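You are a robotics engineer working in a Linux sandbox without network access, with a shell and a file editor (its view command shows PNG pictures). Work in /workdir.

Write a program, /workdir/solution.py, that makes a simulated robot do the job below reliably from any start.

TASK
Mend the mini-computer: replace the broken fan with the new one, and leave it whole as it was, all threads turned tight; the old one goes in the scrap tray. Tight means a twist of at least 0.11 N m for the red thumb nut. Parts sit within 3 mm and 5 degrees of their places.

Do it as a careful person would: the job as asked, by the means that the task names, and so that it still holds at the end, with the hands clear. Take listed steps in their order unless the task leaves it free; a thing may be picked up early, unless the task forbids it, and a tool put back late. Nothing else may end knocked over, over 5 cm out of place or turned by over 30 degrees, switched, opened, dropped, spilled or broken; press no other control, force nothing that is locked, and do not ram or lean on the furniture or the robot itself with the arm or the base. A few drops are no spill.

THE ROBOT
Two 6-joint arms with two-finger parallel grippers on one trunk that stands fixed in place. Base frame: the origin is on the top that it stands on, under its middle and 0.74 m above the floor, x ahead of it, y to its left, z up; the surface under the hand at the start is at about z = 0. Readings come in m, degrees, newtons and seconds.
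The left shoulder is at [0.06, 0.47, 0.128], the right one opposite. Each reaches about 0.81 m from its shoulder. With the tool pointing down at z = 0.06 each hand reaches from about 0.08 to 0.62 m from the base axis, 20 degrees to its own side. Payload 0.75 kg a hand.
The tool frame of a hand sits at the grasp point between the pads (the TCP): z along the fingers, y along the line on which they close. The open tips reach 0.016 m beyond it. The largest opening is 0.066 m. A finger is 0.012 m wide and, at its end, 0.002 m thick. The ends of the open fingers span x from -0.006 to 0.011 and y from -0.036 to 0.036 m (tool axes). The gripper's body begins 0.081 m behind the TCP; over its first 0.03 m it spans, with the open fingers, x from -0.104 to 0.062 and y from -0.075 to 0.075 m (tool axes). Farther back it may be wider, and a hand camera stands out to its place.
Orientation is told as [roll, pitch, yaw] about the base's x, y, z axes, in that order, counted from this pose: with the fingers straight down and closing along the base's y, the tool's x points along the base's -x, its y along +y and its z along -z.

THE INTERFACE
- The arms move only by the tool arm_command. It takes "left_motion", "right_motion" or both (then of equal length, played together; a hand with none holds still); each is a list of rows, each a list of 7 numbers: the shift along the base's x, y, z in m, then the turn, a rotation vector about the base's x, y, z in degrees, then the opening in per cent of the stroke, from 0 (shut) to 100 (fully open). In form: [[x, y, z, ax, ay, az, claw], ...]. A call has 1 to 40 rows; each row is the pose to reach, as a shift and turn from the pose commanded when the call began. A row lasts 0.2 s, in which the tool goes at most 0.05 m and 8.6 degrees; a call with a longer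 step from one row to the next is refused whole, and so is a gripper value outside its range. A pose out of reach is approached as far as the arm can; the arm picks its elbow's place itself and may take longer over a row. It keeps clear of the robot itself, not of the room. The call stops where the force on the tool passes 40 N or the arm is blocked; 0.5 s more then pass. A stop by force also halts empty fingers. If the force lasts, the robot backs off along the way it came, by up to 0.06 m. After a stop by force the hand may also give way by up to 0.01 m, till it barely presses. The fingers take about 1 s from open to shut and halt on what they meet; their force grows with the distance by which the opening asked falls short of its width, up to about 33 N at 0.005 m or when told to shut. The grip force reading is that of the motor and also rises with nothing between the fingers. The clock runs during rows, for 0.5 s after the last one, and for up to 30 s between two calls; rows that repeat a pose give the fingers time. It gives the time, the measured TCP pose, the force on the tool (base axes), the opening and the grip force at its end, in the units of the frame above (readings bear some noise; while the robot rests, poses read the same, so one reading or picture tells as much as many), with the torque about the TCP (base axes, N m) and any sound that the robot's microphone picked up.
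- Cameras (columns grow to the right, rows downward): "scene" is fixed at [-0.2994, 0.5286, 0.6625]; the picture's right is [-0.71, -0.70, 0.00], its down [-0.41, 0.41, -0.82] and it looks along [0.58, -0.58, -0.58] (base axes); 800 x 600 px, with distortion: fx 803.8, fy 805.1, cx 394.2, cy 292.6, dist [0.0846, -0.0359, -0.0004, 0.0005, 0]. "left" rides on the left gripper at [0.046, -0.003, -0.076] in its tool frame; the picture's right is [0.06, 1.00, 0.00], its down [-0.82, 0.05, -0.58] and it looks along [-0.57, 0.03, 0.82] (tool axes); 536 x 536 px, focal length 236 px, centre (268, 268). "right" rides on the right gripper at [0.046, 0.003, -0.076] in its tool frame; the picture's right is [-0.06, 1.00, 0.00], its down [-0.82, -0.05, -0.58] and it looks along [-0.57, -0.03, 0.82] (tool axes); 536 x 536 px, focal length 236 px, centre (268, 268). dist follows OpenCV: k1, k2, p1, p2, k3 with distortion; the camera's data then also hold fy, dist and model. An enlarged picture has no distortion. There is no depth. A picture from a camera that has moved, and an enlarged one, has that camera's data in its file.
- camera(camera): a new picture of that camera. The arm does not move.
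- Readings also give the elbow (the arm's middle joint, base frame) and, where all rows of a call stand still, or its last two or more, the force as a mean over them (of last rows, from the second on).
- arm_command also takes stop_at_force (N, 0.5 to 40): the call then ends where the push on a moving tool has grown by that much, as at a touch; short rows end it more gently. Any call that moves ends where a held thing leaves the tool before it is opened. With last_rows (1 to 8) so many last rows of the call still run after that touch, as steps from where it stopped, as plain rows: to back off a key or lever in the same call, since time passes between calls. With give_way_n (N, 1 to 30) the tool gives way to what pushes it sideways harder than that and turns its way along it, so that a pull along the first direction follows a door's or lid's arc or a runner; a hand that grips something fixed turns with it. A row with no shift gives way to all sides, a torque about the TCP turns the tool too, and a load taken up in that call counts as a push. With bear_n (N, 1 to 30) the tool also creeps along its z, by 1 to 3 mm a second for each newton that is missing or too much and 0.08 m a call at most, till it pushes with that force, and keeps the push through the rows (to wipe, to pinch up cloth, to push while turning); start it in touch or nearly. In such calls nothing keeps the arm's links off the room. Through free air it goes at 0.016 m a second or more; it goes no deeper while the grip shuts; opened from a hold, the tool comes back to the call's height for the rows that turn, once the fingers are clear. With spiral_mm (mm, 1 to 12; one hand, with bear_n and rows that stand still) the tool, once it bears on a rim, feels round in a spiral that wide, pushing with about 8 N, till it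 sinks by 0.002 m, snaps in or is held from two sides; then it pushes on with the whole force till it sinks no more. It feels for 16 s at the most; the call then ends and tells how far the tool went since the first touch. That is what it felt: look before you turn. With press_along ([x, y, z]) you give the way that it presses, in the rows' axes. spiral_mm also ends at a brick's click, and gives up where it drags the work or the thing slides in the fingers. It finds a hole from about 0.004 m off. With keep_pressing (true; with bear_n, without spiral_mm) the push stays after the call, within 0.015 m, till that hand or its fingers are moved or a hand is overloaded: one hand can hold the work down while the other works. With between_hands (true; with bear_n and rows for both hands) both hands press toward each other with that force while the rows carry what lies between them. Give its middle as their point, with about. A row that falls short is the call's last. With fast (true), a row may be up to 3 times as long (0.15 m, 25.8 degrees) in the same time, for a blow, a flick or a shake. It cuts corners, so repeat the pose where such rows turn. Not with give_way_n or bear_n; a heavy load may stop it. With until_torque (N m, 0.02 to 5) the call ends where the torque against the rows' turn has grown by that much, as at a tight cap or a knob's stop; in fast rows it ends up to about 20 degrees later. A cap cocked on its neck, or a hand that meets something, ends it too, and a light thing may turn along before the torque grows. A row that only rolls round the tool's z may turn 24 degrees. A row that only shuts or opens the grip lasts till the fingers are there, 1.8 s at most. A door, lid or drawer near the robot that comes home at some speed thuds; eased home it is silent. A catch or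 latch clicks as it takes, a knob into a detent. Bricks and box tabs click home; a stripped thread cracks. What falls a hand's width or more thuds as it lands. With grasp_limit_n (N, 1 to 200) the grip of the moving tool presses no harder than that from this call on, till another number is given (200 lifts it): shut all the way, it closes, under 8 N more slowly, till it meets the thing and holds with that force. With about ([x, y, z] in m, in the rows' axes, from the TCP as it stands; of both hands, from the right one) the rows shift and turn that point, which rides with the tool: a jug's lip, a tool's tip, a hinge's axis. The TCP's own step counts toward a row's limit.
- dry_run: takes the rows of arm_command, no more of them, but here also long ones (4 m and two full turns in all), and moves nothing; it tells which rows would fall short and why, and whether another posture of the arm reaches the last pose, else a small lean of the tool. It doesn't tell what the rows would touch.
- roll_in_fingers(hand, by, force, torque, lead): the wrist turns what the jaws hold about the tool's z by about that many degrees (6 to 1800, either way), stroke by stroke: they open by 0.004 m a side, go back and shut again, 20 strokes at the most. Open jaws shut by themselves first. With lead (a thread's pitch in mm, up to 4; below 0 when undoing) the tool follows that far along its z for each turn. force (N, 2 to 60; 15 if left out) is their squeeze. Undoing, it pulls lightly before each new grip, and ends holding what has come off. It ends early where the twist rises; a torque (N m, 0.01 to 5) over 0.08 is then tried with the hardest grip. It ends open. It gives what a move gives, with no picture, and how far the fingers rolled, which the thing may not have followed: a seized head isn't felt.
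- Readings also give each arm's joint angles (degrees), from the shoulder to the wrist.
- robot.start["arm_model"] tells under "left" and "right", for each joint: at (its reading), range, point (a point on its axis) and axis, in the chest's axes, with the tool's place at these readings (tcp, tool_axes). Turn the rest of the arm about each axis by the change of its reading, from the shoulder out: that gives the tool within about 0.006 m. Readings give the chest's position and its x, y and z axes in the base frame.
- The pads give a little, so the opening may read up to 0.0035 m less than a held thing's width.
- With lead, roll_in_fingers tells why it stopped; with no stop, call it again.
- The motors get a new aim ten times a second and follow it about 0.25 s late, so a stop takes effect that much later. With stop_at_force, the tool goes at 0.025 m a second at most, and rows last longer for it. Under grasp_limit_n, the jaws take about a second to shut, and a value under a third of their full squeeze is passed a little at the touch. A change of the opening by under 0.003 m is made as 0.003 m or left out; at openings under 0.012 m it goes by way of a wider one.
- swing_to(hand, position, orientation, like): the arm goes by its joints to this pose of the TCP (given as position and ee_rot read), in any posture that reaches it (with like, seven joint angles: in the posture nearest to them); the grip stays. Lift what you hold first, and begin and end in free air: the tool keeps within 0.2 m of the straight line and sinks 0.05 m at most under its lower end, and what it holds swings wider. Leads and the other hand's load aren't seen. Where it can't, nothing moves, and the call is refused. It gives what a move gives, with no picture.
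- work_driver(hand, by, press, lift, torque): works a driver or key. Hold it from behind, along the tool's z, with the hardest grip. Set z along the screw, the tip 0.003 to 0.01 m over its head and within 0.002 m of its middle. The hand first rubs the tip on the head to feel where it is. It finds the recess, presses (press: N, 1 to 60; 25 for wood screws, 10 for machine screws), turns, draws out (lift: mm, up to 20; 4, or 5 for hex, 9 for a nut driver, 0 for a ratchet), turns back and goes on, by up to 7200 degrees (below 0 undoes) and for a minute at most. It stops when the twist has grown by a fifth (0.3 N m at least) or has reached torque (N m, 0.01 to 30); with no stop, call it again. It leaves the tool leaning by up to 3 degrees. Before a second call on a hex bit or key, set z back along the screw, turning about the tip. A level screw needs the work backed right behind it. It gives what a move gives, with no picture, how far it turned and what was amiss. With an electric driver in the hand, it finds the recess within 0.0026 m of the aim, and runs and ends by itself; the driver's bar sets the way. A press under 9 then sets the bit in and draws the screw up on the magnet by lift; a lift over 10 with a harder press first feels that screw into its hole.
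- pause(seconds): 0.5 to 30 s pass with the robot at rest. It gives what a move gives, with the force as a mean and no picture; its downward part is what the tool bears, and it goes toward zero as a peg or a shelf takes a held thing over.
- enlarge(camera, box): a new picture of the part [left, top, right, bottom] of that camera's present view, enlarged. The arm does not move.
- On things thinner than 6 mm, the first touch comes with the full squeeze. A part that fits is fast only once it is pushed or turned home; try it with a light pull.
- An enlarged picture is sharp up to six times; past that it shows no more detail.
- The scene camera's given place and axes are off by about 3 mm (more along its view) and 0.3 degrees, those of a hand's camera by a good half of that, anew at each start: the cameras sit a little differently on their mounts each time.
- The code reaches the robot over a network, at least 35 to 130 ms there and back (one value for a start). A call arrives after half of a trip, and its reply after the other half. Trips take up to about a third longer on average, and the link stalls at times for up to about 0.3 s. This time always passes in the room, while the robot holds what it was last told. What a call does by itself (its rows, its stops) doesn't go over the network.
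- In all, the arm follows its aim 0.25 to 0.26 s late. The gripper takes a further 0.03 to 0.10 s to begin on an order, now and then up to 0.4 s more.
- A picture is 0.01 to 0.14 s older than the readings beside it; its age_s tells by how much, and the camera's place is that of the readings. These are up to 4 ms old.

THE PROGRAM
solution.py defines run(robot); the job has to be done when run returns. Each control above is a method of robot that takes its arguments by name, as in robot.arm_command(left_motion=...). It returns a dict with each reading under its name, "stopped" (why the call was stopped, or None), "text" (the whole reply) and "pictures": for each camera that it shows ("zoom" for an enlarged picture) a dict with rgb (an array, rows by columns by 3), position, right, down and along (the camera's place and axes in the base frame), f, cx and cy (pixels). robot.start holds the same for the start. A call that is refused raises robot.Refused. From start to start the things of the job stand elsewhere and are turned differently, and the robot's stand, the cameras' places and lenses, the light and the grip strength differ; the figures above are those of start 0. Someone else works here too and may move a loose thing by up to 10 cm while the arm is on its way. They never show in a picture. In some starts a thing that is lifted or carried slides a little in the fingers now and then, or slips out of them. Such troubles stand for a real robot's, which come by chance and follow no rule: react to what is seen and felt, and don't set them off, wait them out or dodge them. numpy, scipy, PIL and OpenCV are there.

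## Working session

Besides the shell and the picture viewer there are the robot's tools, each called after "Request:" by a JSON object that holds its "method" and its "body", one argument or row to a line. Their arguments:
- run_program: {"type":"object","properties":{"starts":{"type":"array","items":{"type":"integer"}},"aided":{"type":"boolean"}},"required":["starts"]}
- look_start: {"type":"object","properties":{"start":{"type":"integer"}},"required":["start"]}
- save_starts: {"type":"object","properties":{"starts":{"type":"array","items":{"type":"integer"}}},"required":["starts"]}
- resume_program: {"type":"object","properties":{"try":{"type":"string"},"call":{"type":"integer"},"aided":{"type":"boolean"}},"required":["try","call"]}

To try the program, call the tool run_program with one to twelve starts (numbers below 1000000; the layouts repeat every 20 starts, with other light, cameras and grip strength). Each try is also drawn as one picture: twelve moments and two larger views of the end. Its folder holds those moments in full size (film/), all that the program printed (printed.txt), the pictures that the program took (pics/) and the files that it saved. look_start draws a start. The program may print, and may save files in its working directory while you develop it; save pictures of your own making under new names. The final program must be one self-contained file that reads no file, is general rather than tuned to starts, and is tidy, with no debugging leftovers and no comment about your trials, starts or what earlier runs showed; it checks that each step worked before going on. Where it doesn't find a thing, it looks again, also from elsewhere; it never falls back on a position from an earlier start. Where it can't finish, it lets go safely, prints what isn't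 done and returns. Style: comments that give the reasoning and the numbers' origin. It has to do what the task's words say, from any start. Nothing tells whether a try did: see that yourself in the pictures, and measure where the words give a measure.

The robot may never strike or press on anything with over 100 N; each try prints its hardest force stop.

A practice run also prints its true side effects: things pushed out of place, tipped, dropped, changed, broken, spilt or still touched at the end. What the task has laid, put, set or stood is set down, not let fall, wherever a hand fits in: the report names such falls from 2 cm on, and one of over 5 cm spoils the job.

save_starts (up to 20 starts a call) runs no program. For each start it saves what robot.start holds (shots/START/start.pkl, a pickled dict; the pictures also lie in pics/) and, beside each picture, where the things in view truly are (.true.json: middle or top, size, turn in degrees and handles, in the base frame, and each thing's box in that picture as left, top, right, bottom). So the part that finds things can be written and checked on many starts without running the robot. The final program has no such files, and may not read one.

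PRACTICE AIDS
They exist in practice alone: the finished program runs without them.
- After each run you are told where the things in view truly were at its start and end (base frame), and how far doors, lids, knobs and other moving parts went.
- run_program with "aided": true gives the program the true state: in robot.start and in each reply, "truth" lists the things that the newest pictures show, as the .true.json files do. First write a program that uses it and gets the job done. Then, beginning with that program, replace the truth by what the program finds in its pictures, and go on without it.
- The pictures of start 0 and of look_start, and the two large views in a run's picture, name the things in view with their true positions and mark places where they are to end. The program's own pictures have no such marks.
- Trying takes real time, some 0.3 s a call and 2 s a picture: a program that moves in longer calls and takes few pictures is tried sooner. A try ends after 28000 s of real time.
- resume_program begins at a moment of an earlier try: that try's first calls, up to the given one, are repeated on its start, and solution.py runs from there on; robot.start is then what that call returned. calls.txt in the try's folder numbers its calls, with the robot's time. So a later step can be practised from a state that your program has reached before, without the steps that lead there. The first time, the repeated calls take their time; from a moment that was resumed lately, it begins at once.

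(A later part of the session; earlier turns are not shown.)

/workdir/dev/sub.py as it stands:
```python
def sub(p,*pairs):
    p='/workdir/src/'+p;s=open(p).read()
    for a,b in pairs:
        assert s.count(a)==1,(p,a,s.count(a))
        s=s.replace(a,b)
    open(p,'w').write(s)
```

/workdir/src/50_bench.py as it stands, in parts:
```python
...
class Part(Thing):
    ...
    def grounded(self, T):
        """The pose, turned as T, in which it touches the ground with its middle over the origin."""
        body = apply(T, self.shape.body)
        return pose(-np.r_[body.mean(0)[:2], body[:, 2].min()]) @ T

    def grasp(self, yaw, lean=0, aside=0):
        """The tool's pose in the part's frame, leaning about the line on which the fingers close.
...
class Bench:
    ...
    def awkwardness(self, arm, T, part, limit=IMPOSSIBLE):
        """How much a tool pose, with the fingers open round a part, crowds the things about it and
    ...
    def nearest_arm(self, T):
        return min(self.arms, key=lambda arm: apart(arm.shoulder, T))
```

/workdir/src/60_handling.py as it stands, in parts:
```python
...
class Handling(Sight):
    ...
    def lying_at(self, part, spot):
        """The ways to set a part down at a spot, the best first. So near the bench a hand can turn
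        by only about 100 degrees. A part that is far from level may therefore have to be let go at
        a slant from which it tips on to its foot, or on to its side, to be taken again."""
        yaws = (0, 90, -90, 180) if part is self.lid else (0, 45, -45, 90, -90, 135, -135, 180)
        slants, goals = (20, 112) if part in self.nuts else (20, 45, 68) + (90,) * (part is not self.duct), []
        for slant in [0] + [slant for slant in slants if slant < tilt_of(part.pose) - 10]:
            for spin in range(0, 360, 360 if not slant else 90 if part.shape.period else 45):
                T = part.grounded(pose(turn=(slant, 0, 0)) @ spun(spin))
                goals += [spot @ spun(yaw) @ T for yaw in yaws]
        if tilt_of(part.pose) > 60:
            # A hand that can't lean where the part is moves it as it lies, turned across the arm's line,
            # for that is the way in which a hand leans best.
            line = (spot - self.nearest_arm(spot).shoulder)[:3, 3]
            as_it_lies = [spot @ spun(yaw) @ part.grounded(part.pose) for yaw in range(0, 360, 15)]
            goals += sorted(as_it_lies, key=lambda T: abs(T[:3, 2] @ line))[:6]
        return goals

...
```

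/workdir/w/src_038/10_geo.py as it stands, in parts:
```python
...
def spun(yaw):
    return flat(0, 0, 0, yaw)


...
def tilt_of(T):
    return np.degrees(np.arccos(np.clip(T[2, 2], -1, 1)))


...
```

```bash
cd /workdir; export OMP_NUM_THREADS=1 OPENBLAS_NUM_THREADS=1; cat > /tmp/e.py <<'E'
from sub import sub
sub('60_handling.py',("""            # A hand that can't lean where the part is moves it as it lies, turned across the arm's line,
            # for that is the way in which a hand leans best.
            line = (spot - self.nearest_arm(spot).shoulder)[:3, 3]
            as_it_lies = [spot @ spun(yaw) @ part.grounded(part.pose) for yaw in range(0, 360, 15)]
            goals += sorted(as_it_lies, key=lambda T: abs(T[:3, 2] @ line))[:6]
""","""            # Where no hand can lean toward its top, a part is first moved as it lies, and turned so that one can.
            as_it_lies = [spot @ spun(yaw) @ part.grounded(part.pose) for yaw in range(0, 360, 15)]
            goals += sorted(as_it_lies, key=lambda T: min(self.awkwardness(
                self.nearest_arm(spot), T @ part.grasp(yaw, 55), part) for yaw in range(0, 360, 45)))[:6]
"""))
E
cd dev; PYTHONPATH=. python3 /tmp/e.py; cd ..; time python3 w/off379.py | sed -n '/----/,$p'
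```

```text
----
0 reach 0.387 rel  143   18  | 3.6 hand 50 -> 20
1 reach 0.377 rel  100   40  | 14.1 hand 7 -> 92 | 3.6 hand 50 -> 20
2 reach 0.536 rel -147  -39  | 7.4 hand 13 -> 92 | 3.6 hand 50 -> 20
3 reach 0.554 rel  -48 -101  | 7.5 hand 7 -> 92 | 3.6 hand 50 -> 20
4 reach 0.370 rel  -49  111  | 6.6 hand 7 -> 92 | 3.6 hand 50 -> 20
5 reach 0.339 rel   68   87  | 10.7 hand 22 -> 92 | 3.7 hand 37 -> 20
6 reach 0.371 rel  151   28  | 6.8 hand 7 -> 92 | 3.6 hand 50 -> 20
7 reach 0.449 rel -118   54  | 6.7 hand 7 -> 92 | 3.6 hand 50 -> 20
8 reach 0.513 rel -121  -24  | 4.3 hand 37 -> 20
9 reach 0.494 rel   49  -82  IMPOSSIBLE
10 reach 0.318 rel  -13  147  | 3.6 hand 50 -> 20
11 reach 0.289 rel   23  145  IMPOSSIBLE
12 reach 0.456 rel  100  -44  | 3.6 hand 50 -> 20
13 reach 0.573 rel  -83 -111  | 7.4 hand 7 -> 92 | 3.6 hand 50 -> 20
14 reach 0.494 rel  132  -95  IMPOSSIBLE
15 reach 0.276 rel   22  163  | 6.8 hand 7 -> 92 | 3.7 hand 50 -> 20
16 reach 0.571 rel  -53 -117  | 9.3 hand 7 -> 92 | 3.6 hand 50 -> 20
17 reach 0.432 rel  103  -29  | 4.8 hand 37 -> 20
18 reach 0.344 rel  -23  110  | 6.8 hand 7 -> 92 | 3.6 hand 50 -> 20
19 reach 0.275 rel   32  159  | 6.8 hand 7 -> 92 | 3.7 hand 37 -> 20
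20 reach 0.489 rel  138  -85  | 7.1 hand 7 -> 92 | 3.6 hand 50 -> 20
21 reach 0.329 rel   72   94  | 3.7 hand 37 -> 20
22 reach 0.597 rel -122 -126  IMPOSSIBLE
23 reach 0.384 rel  -56  100  | 7.3 hand 7 -> 92 | 3.6 hand 50 -> 20
24 reach 0.552 rel  -92  -76  | 14.2 hand 22 -> 92 | 3.6 hand 50 -> 20
25 reach 0.376 rel  -99  145  | 3.6 hand 50 -> 20
26 reach 0.315 rel   23  131  | 6.6 hand 7 -> 92 | 3.7 hand 37 -> 20
27 reach 0.369 rel  113   40  | 6.7 hand 7 -> 92 | 3.6 hand 50 -> 20
28 reach 0.551 rel  -35 -106  | 9.9 hand 13 -> 92 | 3.6 hand 50 -> 20
29 reach 0.290 rel  142  120  | 3.6 hand 50 -> 20
30 reach 0.475 rel -147   56  | 6.6 hand 7 -> 92 | 3.6 hand 50 -> 20
31 reach 0.374 rel  -57  111  | 3.6 hand 50 -> 20
32 reach 0.415 rel  112  -11  | 6.8 hand 7 -> 92 | 3.6 hand 50 -> 20
33 reach 0.489 rel -130   23  | 6.6 hand 7 -> 92 | 3.6 hand 50 -> 20
34 reach 0.538 rel  110 -136  | 9.1 hand 7 -> 92 | 3.6 hand 50 -> 20
35 reach 0.523 rel -134  -21  | 3.7 hand 37 -> 20
36 reach 0.446 rel -130   73  | 3.7 hand 37 -> 20
37 reach 0.543 rel  -51 -100  IMPOSSIBLE
38 reach 0.507 rel -110  -25  | 7.1 hand 7 -> 92 | 3.6 hand 50 -> 20
39 reach 0.590 rel -102 -128  | 8.5 hand 13 -> 92 | 3.6 hand 50 -> 20
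40 reach 0.385 rel  -49   93  | 14.1 hand 7 -> 92 | 3.6 hand 50 -> 20
41 reach 0.557 rel  106 -142  | 8.8 hand 7 -> 92 | 3.6 hand 50 -> 20
42 reach 0.314 rel  -26  153  | 6.7 hand 7 -> 92 | 3.6 hand 50 -> 20
43 reach 0.472 rel  -95    4  | 14.3 hand 7 -> 92 | 3.6 hand 50 -> 20
44 reach 0.362 rel  -86  143  | 6.7 hand 7 -> 92 | 3.6 hand 50 -> 20
45 reach 0.320 rel   99   92  | 6.7 hand 7 -> 92 | 3.6 hand 50 -> 20
46 reach 0.514 rel   56  -90  | 9.2 hand 13 -> 92 | 3.6 hand 50 -> 20
47 reach 0.598 rel -137 -106  | 4.1 hand 37 -> 20
48 reach 0.404 rel -106  104  | 3.6 hand 50 -> 20
49 reach 0.364 rel   87   50  | 11.2 hand 13 -> 92 | 3.6 hand 50 -> 20
50 reach 0.556 rel  -65 -102  | 8.9 hand 37 -> 20
51 reach 0.510 rel   23  -85  IMPOSSIBLE
52 reach 0.391 rel -122  132  | 3.8 hand 37 -> 20
53 reach 0.515 rel -105  -39  | 8.4 hand 13 -> 92 | 3.6 hand 50 -> 20
54 reach 0.349 rel  -14  110  | 6.9 hand 7 -> 92 | 3.6 hand 50 -> 20
55 reach 0.458 rel -161   94  | 6.6 hand 7 -> 92 | 3.6 hand 50 -> 20
56 reach 0.354 rel   -3   99  | 3.6 hand 50 -> 20
57 reach 0.522 rel  166 -122  | 7.0 hand 7 -> 92 | 3.6 hand 50 -> 20
58 reach 0.438 rel  117  -37  | 7.4 hand 13 -> 92 | 3.6 hand 50 -> 20
59 reach 0.419 rel -144  132  | 3.6 hand 50 -> 20
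60 reach 0.319 rel   12  133  | 6.6 hand 7 -> 92 | 3.7 hand 37 -> 20
61 reach 0.285 rel   57  139  | 6.2 hand 37 -> 20
62 reach 0.560 rel -142  -56  | 3.5 hand 50 -> 20
63 reach 0.555 rel -100  -75  | 14.2 hand 22 -> 92 | 3.6 hand 50 -> 20
64 reach 0.429 rel -156  131  | 6.6 hand 7 -> 92 | 3.6 hand 50 -> 20
65 reach 0.251 rel   80  167  | 3.7 hand 50 -> 20
66 reach 0.251 rel  127  151  | 6.8 hand 7 -> 92 | 3.7 hand 50 -> 20
67 reach 0.477 rel -124   33  | 3.6 hand 50 -> 20
68 reach 0.347 rel  111   69  | 6.8 hand 7 -> 92 | 3.6 hand 50 -> 20
69 reach 0.257 rel  115  153  | 10.2 hand 13 -> 92 | 3.7 hand 50 -> 20
real	4m1.524s
user	3m38.258s
sys	0m23.115s
```

```bash
cd /workdir; cat > /tmp/e.py <<'E'
from sub import sub
sub('60_handling.py',("""        if tilt_of(part.pose) > 60:
            # Where no hand can lean toward its top, a part is first moved as it lies, and turned so that one can.
""","""        if 60 < tilt_of(part.pose) < 120:
            # If no hand can lean toward its top, a part on its side is first moved and turned so that one can.
"""))
E
cd dev; PYTHONPATH=. python3 /tmp/e.py; cd ..; sed 's/^CHANCE=.*/CHANCE=dict(nut=.9,lid=0,duct=0,fan=.15);MAXDROPS=4/; s/>4200/>3900/' dev/exp_drop.py > dev/exp_drop_nut.py; python3 dev/build.py dev/hook.py dev/exp_drop_nut.py
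```

```text
2272 lines
```

Request:
{"method": "run_program", "body": {
  "starts": [451,452,453,454,455,456,457,458,459,460,461,462],
  "aided": true
}}

```text
start 451: the program ran to its end; ended at 1903 s after 1236 calls; force stops 0; side effects: none; picture: runs/039_start451/film.png
truly, at the start (base frame, m): mini-computer middle [0.365, 0.049, 0.027], turned -120.0 degrees; air duct middle [0.365, 0.049, 0.041], turned -120.0 degrees; computer lid middle [0.365, 0.049, 0.051], turned -120.0 degrees; new fan middle [0.193, -0.065, 0.006], turned 76.0 degrees; red thumb nut middle [0.344, 0.128, 0.052], turned -120.0 degrees; red thumb nut middle [0.386, -0.031, 0.052], turned -120.0 degrees; broken fan middle [0.365, 0.049, 0.03], turned -120.0 degrees; scrap tray top [0.387, -0.151, 0.004], turned 155.0 degrees; scrap tray middle [0.387, -0.151, 0.013], turned 155.0 degrees; hard drive middle [0.355, -0.284, 0.058], turned -90.0 degrees; hard drive middle [0.355, -0.328, 0.058], turned -90.0 degrees; repair leaflet middle [0.603, -0.002, 0.133], turned -85.0 degrees; controller card middle [0.261, -0.35, 0.037], turned -90.0 degrees; server fan middle [0.455, -0.303, 0.048], turned -90.0 degrees; hard drive middle [0.355, -0.372, 0.058], turned -90.0 degrees; drive holder middle [0.368, -0.35, 0.012], turned -90.0 degrees
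truly, at the end (base frame, m): mini-computer middle [0.36, 0.047, 0.027], turned -124.0 degrees; air duct middle [0.36, 0.047, 0.041], turned -125.0 degrees; computer lid middle [0.36, 0.047, 0.051], turned -124.0 degrees; new fan middle [0.36, 0.047, 0.03], turned 146.0 degrees; red thumb nut middle [0.345, 0.127, 0.052], turned -139.0 degrees; red thumb nut middle [0.375, -0.034, 0.052], turned 11.0 degrees; broken fan middle [0.388, -0.149, 0.01], turned 154.0 degrees; scrap tray top [0.388, -0.151, 0.004], turned 155.0 degrees; hard drive middle [0.355, -0.416, 0.058], turned -90.0 degrees; hard drive middle [0.355, -0.372, 0.058], turned -90.0 degrees; hard drive middle [0.355, -0.328, 0.058], turned -90.0 degrees; controller card middle [0.261, -0.35, 0.037], turned -90.0 degrees; hard drive middle [0.355, -0.284, 0.058], turned -90.0 degrees; dust screen middle [0.455, -0.397, 0.056], turned -90.0 degrees; drive holder middle [0.368, -0.35, 0.012], turned -90.0 degrees; drive comb middle [0.25, -0.525, 0.008], turned -90.0 degrees
DROP thumb nut at [292. -79.  77.] n294
While taking off the second nut: the thumb nut slipped out of the fingers. n295
NOTED thumb nut c[294. -77.   6.] tilt 1 on None askew False | true [([269, 203, 7], 163.0, 0), ([291, -79, 7], 154.0, 0)] n313
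DROP broken fan at [176.  40.  39.] n418
While scrapping the broken fan: the broken fan slipped out of the fingers. n419
NOTED broken fan c[178.  38.   6.] tilt 0 on None askew False | true [([175, 45, 6], -167.0, 0)] n435
DROP thumb nut at [272. 198.  17.] n617
While tightening the first nut: the thumb nut slipped out of the fingers. n618
NOTED thumb nut c[293. 225.   9.] tilt 177 on None askew True | true [([287, 227, 7], 95.0, 180), ([291, -79, 7], 154.0, 0)] n635
NOTED thumb nut c[302. 218.   9.] tilt 90 on None askew True | true [([298, 219, 8], 105.0, 90), ([291, -79, 7], 154.0, 0)] n683
NOTED thumb nut c[312. 227.   2.] tilt 1 on None askew False | true [([309, 229, 7], 86.0, 0), ([291, -79, 7], 154.0, 0)] n731
While tightening the second nut: the thumb nut isn't where it was. n932
NOTED thumb nut c[ 230. -128.    4.] tilt 1 on None askew False | true [([342, 130, 52], -135.0, 0), ([233, -133, 7], 160.0, 0)] n954
DROP thumb nut at [ 235. -131.   39.] n976
While tightening the second nut: the thumb nut slipped out of the fingers. n977
NOTED thumb nut c[ 236. -131.   -4.] tilt 1 on None askew True | true [([342, 130, 52], -135.0, 0), ([235, -130, 7], 166.0, 0)] n996
The fan is replaced.
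real 3557 s, fits 1782 s

start 452: the program ran to its end; ended at 2018 s after 1454 calls; force stops 0; side effects: none; picture: runs/039_start452/film.png
truly, at the start (base frame, m): mini-computer middle [0.322, 0.097, 0.027], turned -102.0 degrees; air duct middle [0.322, 0.097, 0.041], turned -102.0 degrees; computer lid middle [0.322, 0.097, 0.051], turned -102.0 degrees; new fan middle [0.158, 0.002, 0.006], turned 57.0 degrees; red thumb nut middle [0.277, 0.166, 0.052], turned -102.0 degrees; red thumb nut middle [0.367, 0.029, 0.052], turned -102.0 degrees; broken fan middle [0.322, 0.097, 0.03], turned -102.0 degrees; scrap tray top [0.329, -0.126, 0.004], turned -170.0 degrees; scrap tray middle [0.329, -0.126, 0.013], turned -170.0 degrees; hard drive middle [0.305, -0.234, 0.058], turned -90.0 degrees; hard drive middle [0.305, -0.278, 0.058], turned -90.0 degrees; server fan middle [0.405, -0.253, 0.048], turned -90.0 degrees; hard drive middle [0.305, -0.322, 0.058], turned -90.0 degrees; controller card middle [0.211, -0.3, 0.037], turned -90.0 degrees; drive holder middle [0.318, -0.3, 0.012], turned -90.0 degrees; repair leaflet middle [0.569, 0.058, 0.133], turned -82.0 degrees
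truly, at the end (base frame, m): mini-computer middle [0.314, 0.098, 0.027], turned -102.0 degrees; air duct middle [0.314, 0.098, 0.041], turned -102.0 degrees; computer lid middle [0.315, 0.097, 0.051], turned -102.0 degrees; new fan middle [0.314, 0.098, 0.03], turned -12.0 degrees; red thumb nut middle [0.27, 0.167, 0.052], turned 25.0 degrees; red thumb nut middle [0.358, 0.029, 0.052], turned -58.0 degrees; broken fan middle [0.33, -0.127, 0.01], turned -170.0 degrees; scrap tray top [0.329, -0.126, 0.004], turned -170.0 degrees; hard drive middle [0.305, -0.366, 0.058], turned -90.0 degrees; hard drive middle [0.305, -0.322, 0.058], turned -90.0 degrees; dust screen middle [0.405, -0.347, 0.056], turned -90.0 degrees; hard drive middle [0.305, -0.278, 0.058], turned -90.0 degrees; server frame middle [0.33, -0.505, 0.068], turned -90.0 degrees; controller card middle [0.211, -0.3, 0.037], turned -90.0 degrees; drive comb middle [0.2, -0.475, 0.008], turned -90.0 degrees; hard drive middle [0.305, -0.234, 0.058], turned -90.0 degrees
DROP thumb nut at [273. 166.  70.] n152
While taking off the first nut: the thumb nut slipped out of the fingers. n153
NOTED thumb nut c[273. 165.  52.] tilt 3 on case askew False | true [([276, 167, 57], -89.0, 0), ([366, 30, 52], -102.0, 0)] n173
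While taking off the first nut: a nut doesn't come off. n395
DROP thumb nut at [362.  30.  73.] n605
While taking off the second nut: the thumb nut slipped out of the fingers. n606
NOTED thumb nut c[364.  30.  56.] tilt 0 on case askew False | true [([252, 256, 7], 177.0, 0), ([364, 31, 57], -98.0, 0)] n626
While taking off the second nut: the left arm was stopped (stopped in row 7 (left hand): the held thing left the tool; the commanded pose is now the measured one). n644
While taking off the second nut: the left arm was stopped (stopped in row 7 (left hand): the held thing left the tool; the commanded pose is now the measured one). n671
While taking off the second nut: the left arm was stopped (stopped in row 6 (left hand): the held thing left the tool; the commanded pose is now the measured one). n698
While taking off the second nut: the left arm was stopped (stopped in row 6 (left hand): the held thing left the tool; the commanded pose is now the measured one). n722
DROP thumb nut at [270. 186.  80.] n1078
While tightening the first nut: the thumb nut slipped out of the fingers. n1079
NOTED thumb nut c[270. 185.   5.] tilt 3 on None askew False | true [([273, 187, 7], -80.0, 0), ([339, 220, 7], -39.0, 0)] n1096
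The fan is replaced.
real 3148 s, fits 1139 s

start 453: the program ran to its end; ended at 1484 s after 1084 calls; force stops 0; side effects: none; picture: runs/039_start453/film.png
truly, at the start (base frame, m): mini-computer middle [0.252, -0.011, 0.027], turned -73.0 degrees; air duct middle [0.252, -0.011, 0.041], turned -73.0 degrees; computer lid middle [0.252, -0.011, 0.051], turned -73.0 degrees; new fan middle [0.315, -0.155, 0.006], turned -10.0 degrees; red thumb nut middle [0.179, 0.028, 0.052], turned -73.0 degrees; red thumb nut middle [0.324, -0.049, 0.052], turned -73.0 degrees; broken fan middle [0.252, -0.011, 0.03], turned -73.0 degrees; scrap tray top [0.219, 0.189, 0.004], turned 166.0 degrees; scrap tray middle [0.219, 0.189, 0.013], turned 166.0 degrees; hard drive middle [0.355, -0.284, 0.058], turned -90.0 degrees; hard drive middle [0.355, -0.328, 0.058], turned -90.0 degrees; repair leaflet middle [0.612, 0.053, 0.133], turned -87.0 degrees; server fan middle [0.455, -0.303, 0.048], turned -90.0 degrees; controller card middle [0.261, -0.35, 0.037], turned -90.0 degrees; hard drive middle [0.355, -0.372, 0.058], turned -90.0 degrees; drive holder middle [0.368, -0.35, 0.012], turned -90.0 degrees
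truly, at the end (base frame, m): mini-computer middle [0.249, -0.01, 0.027], turned -78.0 degrees; air duct middle [0.249, -0.011, 0.041], turned -78.0 degrees; computer lid middle [0.249, -0.011, 0.051], turned -78.0 degrees; new fan middle [0.249, -0.01, 0.03], turned 12.0 degrees; red thumb nut middle [0.18, 0.034, 0.052], turned 58.0 degrees; red thumb nut middle [0.318, -0.055, 0.052], turned 68.0 degrees; broken fan middle [0.22, 0.188, 0.01], turned -104.0 degrees; scrap tray top [0.22, 0.188, 0.004], turned 166.0 degrees; hard drive middle [0.355, -0.416, 0.058], turned -90.0 degrees; hard drive middle [0.355, -0.372, 0.058], turned -90.0 degrees; hard drive middle [0.355, -0.328, 0.058], turned -90.0 degrees; controller card middle [0.261, -0.35, 0.037], turned -90.0 degrees; hard drive middle [0.355, -0.284, 0.058], turned -90.0 degrees; dust screen middle [0.455, -0.397, 0.056], turned -90.0 degrees; drive comb middle [0.25, -0.525, 0.008], turned -90.0 degrees; drive holder middle [0.368, -0.35, 0.012], turned -90.0 degrees
DROP thumb nut at [ 414. -151.   30.] n152
While taking off the first nut: the thumb nut slipped out of the fingers. n153
NOTED thumb nut c[ 410. -148.    5.] tilt 2 on None askew False | true [([180, 28, 52], -74.0, 0), ([415, -151, 7], 159.0, 0)] n173
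DROP thumb nut at [125.  78.  80.] n327
While taking off the second nut: the thumb nut slipped out of the fingers. n328
NOTED thumb nut c[128.  80.  11.] tilt 1 on None askew False | true [([131, 81, 7], -105.0, 0), ([415, -151, 7], 159.0, 0)] n344
DROP new fan at [ 318. -150.   51.] n474
While fitting the new fan: the new fan slipped out of the fingers. n475
NOTED new fan c[ 317. -148.    6.] tilt 1 on None askew False | true [([318, -151, 6], -10.0, 0)] n495
DROP thumb nut at [ 415. -147.   23.] n647
While tightening the first nut: the thumb nut slipped out of the fingers. n648
NOTED thumb nut c[ 419. -149.    7.] tilt 1 on None askew False | true [([131, 81, 7], -105.0, 0), ([417, -146, 7], 158.0, 0)] n669
The fan is replaced.
real 2576 s, fits 1181 s

start 454: the program ran to its end; ended at 403 s after 238 calls; force stops 16, the hardest at 60 N; side effects: none; picture: runs/039_start454/film.png
truly, at the start (base frame, m): mini-computer middle [0.25, 0.075, 0.027], turned -24.0 degrees; air duct middle [0.25, 0.075, 0.041], turned -24.0 degrees; computer lid middle [0.25, 0.075, 0.051], turned -23.0 degrees; new fan middle [0.147, -0.116, 0.006], turned -122.0 degrees; red thumb nut middle [0.174, 0.045, 0.052], turned -24.0 degrees; red thumb nut middle [0.326, 0.105, 0.052], turned -24.0 degrees; broken fan middle [0.25, 0.075, 0.03], turned -24.0 degrees; scrap tray top [0.305, -0.115, 0.004], turned -70.0 degrees; scrap tray middle [0.305, -0.115, 0.013], turned -70.0 degrees; hard drive middle [0.355, -0.234, 0.058], turned -90.0 degrees; hard drive middle [0.355, -0.278, 0.058], turned -90.0 degrees; repair leaflet middle [0.612, 0.181, 0.133], turned -99.0 degrees; server fan middle [0.455, -0.253, 0.048], turned -90.0 degrees; hard drive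 middle [0.355, -0.322, 0.058], turned -90.0 degrees; controller card middle [0.261, -0.3, 0.037], turned -90.0 degrees; drive holder middle [0.367, -0.3, 0.012], turned -90.0 degrees
truly, at the end (base frame, m): mini-computer middle [0.334, 0.117, 0.027], turned -25.0 degrees; air duct middle [0.333, 0.116, 0.041], turned -25.0 degrees; computer lid middle [0.334, 0.117, 0.051], turned -25.0 degrees; new fan middle [0.147, -0.116, 0.006], turned -122.0 degrees; red thumb nut middle [0.256, 0.089, 0.052], turned -25.0 degrees; red thumb nut middle [0.4, 0.135, 0.052], turned -91.0 degrees; broken fan middle [0.334, 0.117, 0.03], turned -25.0 degrees; scrap tray top [0.305, -0.115, 0.004], turned -70.0 degrees; hard drive middle [0.355, -0.366, 0.058], turned -90.0 degrees; hard drive middle [0.355, -0.322, 0.058], turned -90.0 degrees; controller card middle [0.261, -0.3, 0.037], turned -90.0 degrees; hard drive middle [0.355, -0.278, 0.058], turned -90.0 degrees; drive comb middle [0.25, -0.475, 0.008], turned -90.0 degrees; server frame middle [0.38, -0.505, 0.068], turned -90.0 degrees; dust screen middle [0.455, -0.347, 0.056], turned -90.0 degrees; hard drive middle [0.355, -0.234, 0.058], turned -90.0 degrees
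d its limit at 57 N (the readings are from after the stop); the commanded pose is now the measured one). n203
While clearing up: the left arm was stopped (stopped in row 1 (left hand): the force on the tool passed its limit at 50 N (the readings are from after the stop); the commanded pose is now the measured one). n208
While clearing up: the left arm was stopped (stopped in row 2 (left hand): the force on the tool passed its limit at 47 N (the readings are from after the stop); the commanded pose is now the measured one). n213
While clearing up: the left arm was stopped (stopped in row 1 (left hand): the force on the tool passed its limit at 46 N (the readings are from after the stop); the commanded pose is now the measured one). n217
While clearing up: the left arm was stopped (stopped in row 2 (left hand): the force on the tool passed its limit at 41 N (the readings are from after the stop); the commanded pose is now the measured one). n221
While clearing up: the left arm was stopped (stopped in row 1 (left hand): the force on the tool passed its limit at 43 N (the readings are from after the stop); the commanded pose is now the measured one). n222
While clearing up: the left arm was stopped (stopped in row 1 (left hand): the force on the tool passed its limit at 41 N (the readings are from after the stop); the commanded pose is now the measured one). n223
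While clearing up: the left arm was stopped (stopped in row 1 (left hand): the force on the tool passed its limit at 43 N (the readings are from after the stop); the commanded pose is now the measured one). n224
While clearing up: the left arm was stopped (stopped in row 1 (left hand): the force on the tool passed its limit at 41 N (the readings are from after the stop); the commanded pose is now the measured one). n225
While clearing up: the left arm was stopped (stopped in row 1 (left hand): the force on the tool passed its limit at 42 N (the readings are from after the stop); the commanded pose is now the measured one). n226
While clearing up: the left arm was stopped (stopped in row 3 (left hand): the force on the tool passed its limit at 60 N (the readings are from after the stop); the commanded pose is now the measured one). n229
Not done: taking off the first nut, taking off the second nut, taking off the lid, taking off the air duct, scrapping the broken fan, fitting the new fan, fitting the air duct, fitting the lid, tightening the first nut, tightening the second nut.
real 844 s, fits 371 s

start 455: the program ran to its end; ended at 2028 s after 1186 calls; force stops 0; side effects: none; picture: runs/039_start455/film.png
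truly, at the start (base frame, m): mini-computer middle [0.312, 0.121, 0.027], turned -177.0 degrees; air duct middle [0.312, 0.121, 0.041], turned -177.0 degrees; computer lid middle [0.312, 0.121, 0.051], turned -177.0 degrees; new fan middle [0.287, -0.036, 0.006], turned 123.0 degrees; red thumb nut middle [0.367, 0.183, 0.052], turned -177.0 degrees; red thumb nut middle [0.258, 0.06, 0.052], turned -177.0 degrees; broken fan middle [0.312, 0.121, 0.03], turned -177.0 degrees; scrap tray top [0.449, -0.056, 0.004], turned -19.0 degrees; hard drive middle [0.355, -0.184, 0.058], turned -90.0 degrees; hard drive middle [0.355, -0.228, 0.058], turned -90.0 degrees; scrap tray middle [0.449, -0.056, 0.013], turned -19.0 degrees; controller card middle [0.261, -0.25, 0.037], turned -90.0 degrees; hard drive middle [0.355, -0.272, 0.058], turned -90.0 degrees; server fan middle [0.455, -0.203, 0.048], turned -90.0 degrees; drive holder middle [0.368, -0.25, 0.012], turned -90.0 degrees; hard drive middle [0.355, -0.316, 0.058], turned -90.0 degrees
truly, at the end (base frame, m): mini-computer middle [0.331, 0.12, 0.027], turned 164.0 degrees; air duct middle [0.331, 0.12, 0.041], turned 164.0 degrees; computer lid middle [0.331, 0.12, 0.051], turned 163.0 degrees; new fan middle [0.331, 0.12, 0.03], turned 164.0 degrees; red thumb nut middle [0.403, 0.16, 0.052], turned 71.0 degrees; red thumb nut middle [0.176, 0.12, 0.007], turned 173.0 degrees; broken fan middle [0.45, -0.054, 0.01], turned -20.0 degrees; scrap tray top [0.449, -0.055, 0.004], turned -19.0 degrees; hard drive middle [0.355, -0.316, 0.058], turned -90.0 degrees; server frame middle [0.38, -0.455, 0.068], turned -90.0 degrees; drive comb middle [0.25, -0.425, 0.008], turned -90.0 degrees; hard drive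 middle [0.355, -0.272, 0.058], turned -90.0 degrees; controller card middle [0.261, -0.25, 0.037], turned -90.0 degrees; hard drive middle [0.355, -0.228, 0.058], turned -90.0 degrees; dust screen middle [0.455, -0.297, 0.056], turned -90.0 degrees; drive holder middle [0.368, -0.25, 0.012], turned -90.0 degrees
DROP thumb nut at [363. 188.  72.] n142
While taking off the first nut: the thumb nut slipped out of the fingers. n143
NOTED thumb nut c[366. 193.  60.] tilt 1 on case askew False | true [([366, 184, 57], -172.0, 0), ([258, 60, 52], -176.0, 0)] n163
While taking off the first nut: the left arm was stopped (stopped in row 7 (left hand): the held thing left the tool; the commanded pose is now the measured one). n180
While taking off the first nut: the left arm was stopped (stopped in row 6 (left hand): the held thing left the tool; the commanded pose is now the measured one). n205
While taking off the first nut: the left arm was stopped (stopped in row 7 (left hand): the held thing left the tool; the commanded pose is now the measured one). n233
While taking off the first nut: the left arm was stopped (stopped in row 7 (left hand): the held thing left the tool; the commanded pose is now the measured one). n259
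While taking off the first nut: the left arm was stopped (stopped in row 6 (left hand): the held thing left the tool; the commanded pose is now the measured one). n284
DROP thumb nut at [259.  88.  65.] n466
While taking off the second nut: the thumb nut slipped out of the fingers. n467
NOTED thumb nut c[262.  82.  61.] tilt 1 on None askew True | true [([466, 241, 7], -111.0, 0), ([259, 80, 57], 169.0, 0)] n484
DROP broken fan at [287.  80.  66.] n609
While scrapping the broken fan: the broken fan slipped out of the fingers. n610
NOTED broken fan c[295.  80.  33.] tilt 43 on None askew True | true [([292, 79, 33], 163.0, 45)] n630
DROP thumb nut at [400. 167.  86.] n850
While tightening the first nut: the thumb nut slipped out of the fingers. n851
While clearing up: the thumb nut is nowhere to be seen. n900
NOTED thumb nut c[223. 339.   8.] tilt 89 on None askew True | true [([227, 336, 8], -95.0, 90), ([176, 120, 7], 173.0, 0)] n926
NOTED thumb nut c[248. 317.   7.] tilt 90 on None askew True | true [([252, 315, 8], -68.0, 90), ([176, 120, 7], 173.0, 0)] n968
NOTED thumb nut c[257. 323.   4.] tilt 1 on None askew False | true [([260, 320, 7], -41.0, 0), ([176, 120, 7], 173.0, 0)] n1014
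Not done: tightening the second nut, sliding the case back.
real 3946 s, fits 2155 s

start 456: the program ran to its end; ended at 1798 s after 1250 calls; force stops 0; side effects: none; picture: runs/039_start456/film.png
truly, at the start (base frame, m): mini-computer middle [0.338, 0.148, 0.027], turned -51.0 degrees; air duct middle [0.338, 0.148, 0.041], turned -51.0 degrees; computer lid middle [0.338, 0.148, 0.051], turned -51.0 degrees; new fan middle [0.137, -0.166, 0.006], turned 85.0 degrees; red thumb nut middle [0.256, 0.157, 0.052], turned -51.0 degrees; red thumb nut middle [0.42, 0.14, 0.052], turned -51.0 degrees; broken fan middle [0.338, 0.148, 0.03], turned -51.0 degrees; scrap tray top [0.332, -0.161, 0.004], turned 108.0 degrees; scrap tray middle [0.332, -0.161, 0.013], turned 108.0 degrees; repair leaflet middle [0.602, -0.039, 0.133], turned -93.0 degrees; hard drive middle [0.355, -0.334, 0.058], turned -90.0 degrees; server fan middle [0.455, -0.353, 0.048], turned -90.0 degrees; hard drive middle [0.355, -0.378, 0.058], turned -90.0 degrees; controller card middle [0.261, -0.4, 0.037], turned -90.0 degrees; hard drive middle [0.355, -0.422, 0.058], turned -90.0 degrees; drive holder middle [0.368, -0.4, 0.012], turned -90.0 degrees
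truly, at the end (base frame, m): mini-computer middle [0.345, 0.147, 0.027], turned -46.0 degrees; air duct middle [0.345, 0.146, 0.041], turned -46.0 degrees; computer lid middle [0.345, 0.146, 0.051], turned -46.0 degrees; new fan middle [0.345, 0.147, 0.03], turned 44.0 degrees; red thumb nut middle [0.263, 0.149, 0.052], turned -169.0 degrees; red thumb nut middle [0.427, 0.145, 0.052], turned -104.0 degrees; broken fan middle [0.333, -0.159, 0.01], turned -162.0 degrees; scrap tray top [0.332, -0.161, 0.004], turned 108.0 degrees; hard drive middle [0.355, -0.422, 0.058], turned -90.0 degrees; hard drive middle [0.355, -0.466, 0.058], turned -90.0 degrees; hard drive middle [0.355, -0.378, 0.058], turned -90.0 degrees; controller card middle [0.261, -0.4, 0.037], turned -90.0 degrees; hard drive middle [0.355, -0.334, 0.058], turned -90.0 degrees; dust screen middle [0.455, -0.447, 0.056], turned -90.0 degrees; drive holder middle [0.368, -0.4, 0.012], turned -90.0 degrees; server fan middle [0.455, -0.353, 0.048], turned -90.0 degrees
DROP thumb nut at [461. 203. 145.] n163
While taking off the first nut: the thumb nut slipped out of the fingers. n164
NOTED thumb nut c[461. 204.   3.] tilt 1 on None askew False | true [([257, 157, 52], -51.0, 0), ([462, 200, 7], -32.0, 0)] n178
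While taking off the second nut: the left arm was stopped (stopped in row 7 (left hand): the held thing left the tool; the commanded pose is now the measured one). n299
DROP thumb nut at [261. 159.  67.] n326
While taking off the second nut: the thumb nut slipped out of the fingers. n327
NOTED thumb nut c[260. 156.  59.] tilt 1 on case askew False | true [([259, 154, 57], -76.0, 0), ([462, 200, 7], -32.0, 0)] n347
While taking off the second nut: the left arm was stopped (stopped in row 7 (left hand): the held thing left the tool; the commanded pose is now the measured one). n364
While taking off the second nut: the left arm was stopped (stopped in row 7 (left hand): the held thing left the tool; the commanded pose is now the measured one). n389
DROP thumb nut at [463. 202.  36.] n775
While tightening the first nut: the thumb nut slipped out of the fingers. n776
NOTED thumb nut c[463. 202.   0.] tilt 1 on None askew False | true [([175, 170, 7], 68.0, 0), ([462, 199, 7], -40.0, 0)] n793
DROP thumb nut at [211. 164.  79.] n1021
While tightening the second nut: the thumb nut slipped out of the fingers. n1022
NOTED thumb nut c[206. 162.   4.] tilt 3 on None askew False | true [([209, 158, 7], 5.0, 0), ([428, 146, 52], -103.0, 0)] n1038
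The fan is replaced.
real 2960 s, fits 1214 s

start 457: the program ran to its end; ended at 2111 s after 1388 calls; force stops 0; side effects: none; picture: runs/039_start457/film.png
truly, at the start (base frame, m): mini-computer middle [0.355, 0.061, 0.027], turned -55.0 degrees; air duct middle [0.355, 0.061, 0.041], turned -55.0 degrees; computer lid middle [0.355, 0.061, 0.051], turned -55.0 degrees; new fan middle [0.135, -0.068, 0.006], turned -49.0 degrees; red thumb nut middle [0.274, 0.075, 0.052], turned -55.0 degrees; red thumb nut middle [0.436, 0.047, 0.052], turned -55.0 degrees; broken fan middle [0.355, 0.061, 0.03], turned -55.0 degrees; scrap tray top [0.377, -0.146, 0.004], turned 163.0 degrees; scrap tray middle [0.377, -0.146, 0.013], turned 163.0 degrees; hard drive middle [0.305, -0.284, 0.058], turned -90.0 degrees; server fan middle [0.405, -0.303, 0.048], turned -90.0 degrees; hard drive middle [0.305, -0.328, 0.058], turned -90.0 degrees; repair leaflet middle [0.575, 0.09, 0.133], turned -93.0 degrees; hard drive middle [0.305, -0.372, 0.058], turned -90.0 degrees; drive holder middle [0.317, -0.35, 0.012], turned -90.0 degrees; controller card middle [0.211, -0.35, 0.037], turned -90.0 degrees
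truly, at the end (base frame, m): mini-computer middle [0.349, 0.065, 0.027], turned -56.0 degrees; air duct middle [0.349, 0.065, 0.041], turned -56.0 degrees; computer lid middle [0.35, 0.065, 0.051], turned -56.0 degrees; new fan middle [0.349, 0.065, 0.03], turned -56.0 degrees; red thumb nut middle [0.269, 0.081, 0.052], turned -11.0 degrees; red thumb nut middle [0.429, 0.049, 0.052], turned 121.0 degrees; broken fan middle [0.378, -0.147, 0.01], turned 163.0 degrees; scrap tray top [0.376, -0.146, 0.004], turned 164.0 degrees; hard drive middle [0.305, -0.416, 0.058], turned -90.0 degrees; hard drive middle [0.305, -0.372, 0.058], turned -90.0 degrees; hard drive middle [0.305, -0.328, 0.058], turned -90.0 degrees; dust screen middle [0.405, -0.397, 0.056], turned -90.0 degrees; hard drive middle [0.305, -0.284, 0.058], turned -90.0 degrees; controller card middle [0.211, -0.35, 0.037], turned -90.0 degrees; drive holder middle [0.317, -0.35, 0.012], turned -90.0 degrees; server fan middle [0.405, -0.303, 0.048], turned -90.0 degrees
DROP thumb nut at [434.  38.  69.] n151
While taking off the first nut: the thumb nut slipped out of the fingers. n152
NOTED thumb nut c[435.  40.  55.] tilt 3 on case askew False | true [([274, 75, 52], -55.0, 0), ([435, 45, 57], -32.0, 0)] n177
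While taking off the first nut: the left arm was stopped (stopped in row 6 (left hand): the held thing left the tool; the commanded pose is now the measured one). n221
While taking off the first nut: a loose nut rose with the hand. n266
DROP thumb nut at [244.  68.  71.] n426
While taking off the second nut: the thumb nut slipped out of the fingers. n427
NOTED thumb nut c[244.  68.  60.] tilt 2 on case askew False | true [([248, 76, 57], -48.0, 0), ([427, 171, 7], -54.0, 0)] n447
While taking off the second nut: the left arm was stopped (stopped in row 7 (left hand): the held thing left the tool; the commanded pose is now the measured one). n462
While taking off the second nut: the left arm was stopped (stopped in row 6 (left hand): the held thing left the tool; the commanded pose is now the measured one). n488
DROP thumb nut at [422.  85.  88.] n818
While tightening the first nut: the thumb nut slipped out of the fingers. n819
NOTED thumb nut c[450. -98.   4.] tilt 1 on None askew False | true [([175, 138, 7], 69.0, 0), ([447, -101, 7], 1.0, 0)] n869
DROP thumb nut at [171. 126.  60.] n1114
While tightening the second nut: the thumb nut slipped out of the fingers. n1115
NOTED thumb nut c[176. 143.   6.] tilt 88 on None askew True | true [([181, 151, 8], -24.0, 90), ([413, 50, 52], 129.0, 0)] n1131
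NOTED thumb nut c[179. 131.   3.] tilt 1 on None askew False | true [([182, 139, 7], 156.0, 0), ([413, 50, 52], 129.0, 0)] n1184
The fan is replaced.
real 3734 s, fits 1643 s

start 458: the program ran to its end; ended at 2021 s after 1361 calls; force stops 0; side effects: none; picture: runs/039_start458/film.png
truly, at the start (base frame, m): mini-computer middle [0.374, -0.028, 0.027], turned -27.0 degrees; air duct middle [0.374, -0.028, 0.041], turned -27.0 degrees; computer lid middle [0.374, -0.028, 0.051], turned -27.0 degrees; new fan middle [0.203, -0.094, 0.006], turned -29.0 degrees; red thumb nut middle [0.296, -0.052, 0.052], turned -27.0 degrees; red thumb nut middle [0.452, -0.003, 0.052], turned -27.0 degrees; broken fan middle [0.374, -0.028, 0.03], turned -27.0 degrees; scrap tray top [0.362, -0.229, 0.004], turned 95.0 degrees; hard drive middle [0.355, -0.334, 0.058], turned -90.0 degrees; repair leaflet middle [0.61, -0.036, 0.133], turned -93.0 degrees; hard drive middle [0.355, -0.378, 0.058], turned -90.0 degrees; scrap tray middle [0.362, -0.229, 0.013], turned 95.0 degrees; controller card middle [0.261, -0.4, 0.037], turned -90.0 degrees; hard drive middle [0.355, -0.422, 0.058], turned -90.0 degrees; server fan middle [0.455, -0.353, 0.048], turned -90.0 degrees; hard drive middle [0.355, -0.466, 0.058], turned -90.0 degrees
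truly, at the end (base frame, m): mini-computer middle [0.376, -0.035, 0.027], turned -29.0 degrees; air duct middle [0.377, -0.035, 0.041], turned -29.0 degrees; computer lid middle [0.377, -0.034, 0.051], turned -29.0 degrees; new fan middle [0.376, -0.035, 0.03], turned -29.0 degrees; red thumb nut middle [0.298, -0.058, 0.052], turned 103.0 degrees; red thumb nut middle [0.455, -0.011, 0.052], turned -175.0 degrees; broken fan middle [0.363, -0.229, 0.01], turned -85.0 degrees; scrap tray top [0.362, -0.229, 0.004], turned 95.0 degrees; hard drive middle [0.355, -0.422, 0.058], turned -90.0 degrees; hard drive middle [0.355, -0.378, 0.058], turned -90.0 degrees; hard drive middle [0.355, -0.466, 0.058], turned -90.0 degrees; controller card middle [0.261, -0.4, 0.037], turned -90.0 degrees; hard drive middle [0.355, -0.334, 0.058], turned -90.0 degrees; dust screen middle [0.455, -0.447, 0.056], turned -90.0 degrees; drive holder middle [0.368, -0.4, 0.012], turned -90.0 degrees; server fan middle [0.455, -0.353, 0.048], turned -90.0 degrees
DROP thumb nut at [263. 188.  54.] n400
While taking off the second nut: the thumb nut slipped out of the fingers. n401
NOTED thumb nut c[263. 189.   7.] tilt 1 on None askew False | true [([264, 189, 7], -114.0, 0), ([401, 129, 7], -101.0, 0)] n419
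DROP thumb nut at [399. 108.  77.] n695
While tightening the first nut: the thumb nut slipped out of the fingers. n696
NOTED thumb nut c[386.  99.  11.] tilt 90 on None askew True | true [([264, 189, 7], -114.0, 0), ([391, 100, 8], -33.0, 90)] n716
NOTED thumb nut c[399. 135.  10.] tilt 91 on None askew True | true [([264, 189, 7], -114.0, 0), ([401, 133, 8], -169.0, 90)] n760
NOTED thumb nut c[398. 131.   4.] tilt 1 on None askew False | true [([264, 189, 7], -114.0, 0), ([401, 130, 7], 172.0, 0)] n807
DROP thumb nut at [263. 187.  65.] n1042
While tightening the second nut: the thumb nut slipped out of the fingers. n1043
NOTED thumb nut c[255. 191.  12.] tilt 90 on None askew True | true [([258, 190, 8], -113.0, 90), ([380, 35, 52], -173.0, 0)] n1059
NOTED thumb nut c[260. 192.   7.] tilt 2 on None askew False | true [([264, 193, 7], -145.0, 0), ([380, 35, 52], -173.0, 0)] n1106
The fan is replaced.
real 3247 s, fits 1374 s

start 459: the program ran to its end; ended at 1569 s after 964 calls; force stops 0; side effects: none; picture: runs/039_start459/film.png
truly, at the start (base frame, m): mini-computer middle [0.438, 0.241, 0.027], turned -101.0 degrees; air duct middle [0.438, 0.241, 0.041], turned -101.0 degrees; computer lid middle [0.438, 0.241, 0.051], turned -101.0 degrees; new fan middle [0.16, 0.009, 0.006], turned -52.0 degrees; red thumb nut middle [0.392, 0.309, 0.052], turned -101.0 degrees; red thumb nut middle [0.483, 0.173, 0.052], turned -101.0 degrees; broken fan middle [0.438, 0.241, 0.03], turned -101.0 degrees; scrap tray top [0.304, -0.064, 0.004], turned 77.0 degrees; server frame middle [0.38, -0.455, 0.068], turned -90.0 degrees; hard drive middle [0.355, -0.316, 0.058], turned -90.0 degrees; dust screen middle [0.455, -0.297, 0.056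], turned -90.0 degrees; front panel middle [0.412, -0.665, 0.064], turned -90.0 degrees; vented panel middle [0.449, -0.665, 0.064], turned -90.0 degrees; drive comb middle [0.25, -0.425, 0.008], turned -90.0 degrees; hard drive middle [0.355, -0.272, 0.058], turned -90.0 degrees; server leaflet middle [0.644, -0.395, 0.133], turned -90.0 degrees
truly, at the end (base frame, m): mini-computer middle [0.434, 0.244, 0.027], turned -98.0 degrees; air duct middle [0.434, 0.244, 0.041], turned -98.0 degrees; computer lid middle [0.435, 0.244, 0.051], turned -98.0 degrees; new fan middle [0.434, 0.244, 0.03], turned -8.0 degrees; red thumb nut middle [0.385, 0.31, 0.052], turned -64.0 degrees; red thumb nut middle [0.483, 0.179, 0.052], turned -99.0 degrees; broken fan middle [0.304, -0.065, 0.01], turned 76.0 degrees; scrap tray top [0.304, -0.064, 0.004], turned 77.0 degrees; hard drive middle [0.355, -0.316, 0.058], turned -90.0 degrees; server frame middle [0.38, -0.455, 0.068], turned -90.0 degrees; drive comb middle [0.25, -0.425, 0.008], turned -90.0 degrees; hard drive middle [0.355, -0.272, 0.058], turned -90.0 degrees; controller card middle [0.261, -0.25, 0.037], turned -90.0 degrees; hard drive middle [0.355, -0.228, 0.058], turned -90.0 degrees; dust screen middle [0.455, -0.297, 0.056], turned -90.0 degrees; drive holder middle [0.367, -0.25, 0.012], turned -90.0 degrees
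DROP thumb nut at [395. 400.  28.] n138
While taking off the first nut: the thumb nut slipped out of the fingers. n139
NOTED thumb nut c[388. 403.   3.] tilt 1 on None askew False | true [([395, 401, 7], -148.0, 0), ([484, 176, 52], -99.0, 0)] n160
DROP thumb nut at [441. 147. 141.] n270
While taking off the second nut: the thumb nut slipped out of the fingers. n271
NOTED thumb nut c[444. 149.   4.] tilt 2 on None askew False | true [([395, 401, 7], -148.0, 0), ([443, 143, 7], -116.0, 0)] n288
While fitting the new fan: the new fan slipped out of the fingers. n408
NOTED new fan c[434. 249.  32.] tilt 1 on case askew False | true [([435, 243, 31], -9.0, 0)] n426
While fitting the new fan: the new fan slipped out of the fingers. n446
NOTED new fan c[351. 100.   5.] tilt 2 on None askew False | true [([351, 95, 6], -62.0, 0)] n463
DROP thumb nut at [444. 146.  51.] n746
While tightening the second nut: the thumb nut slipped out of the fingers. n747
NOTED thumb nut c[445. 150.   2.] tilt 2 on None askew False | true [([385, 310, 52], -64.0, 0), ([445, 142, 7], -123.0, 0)] n771
The fan is replaced.
real 3409 s, fits 1857 s

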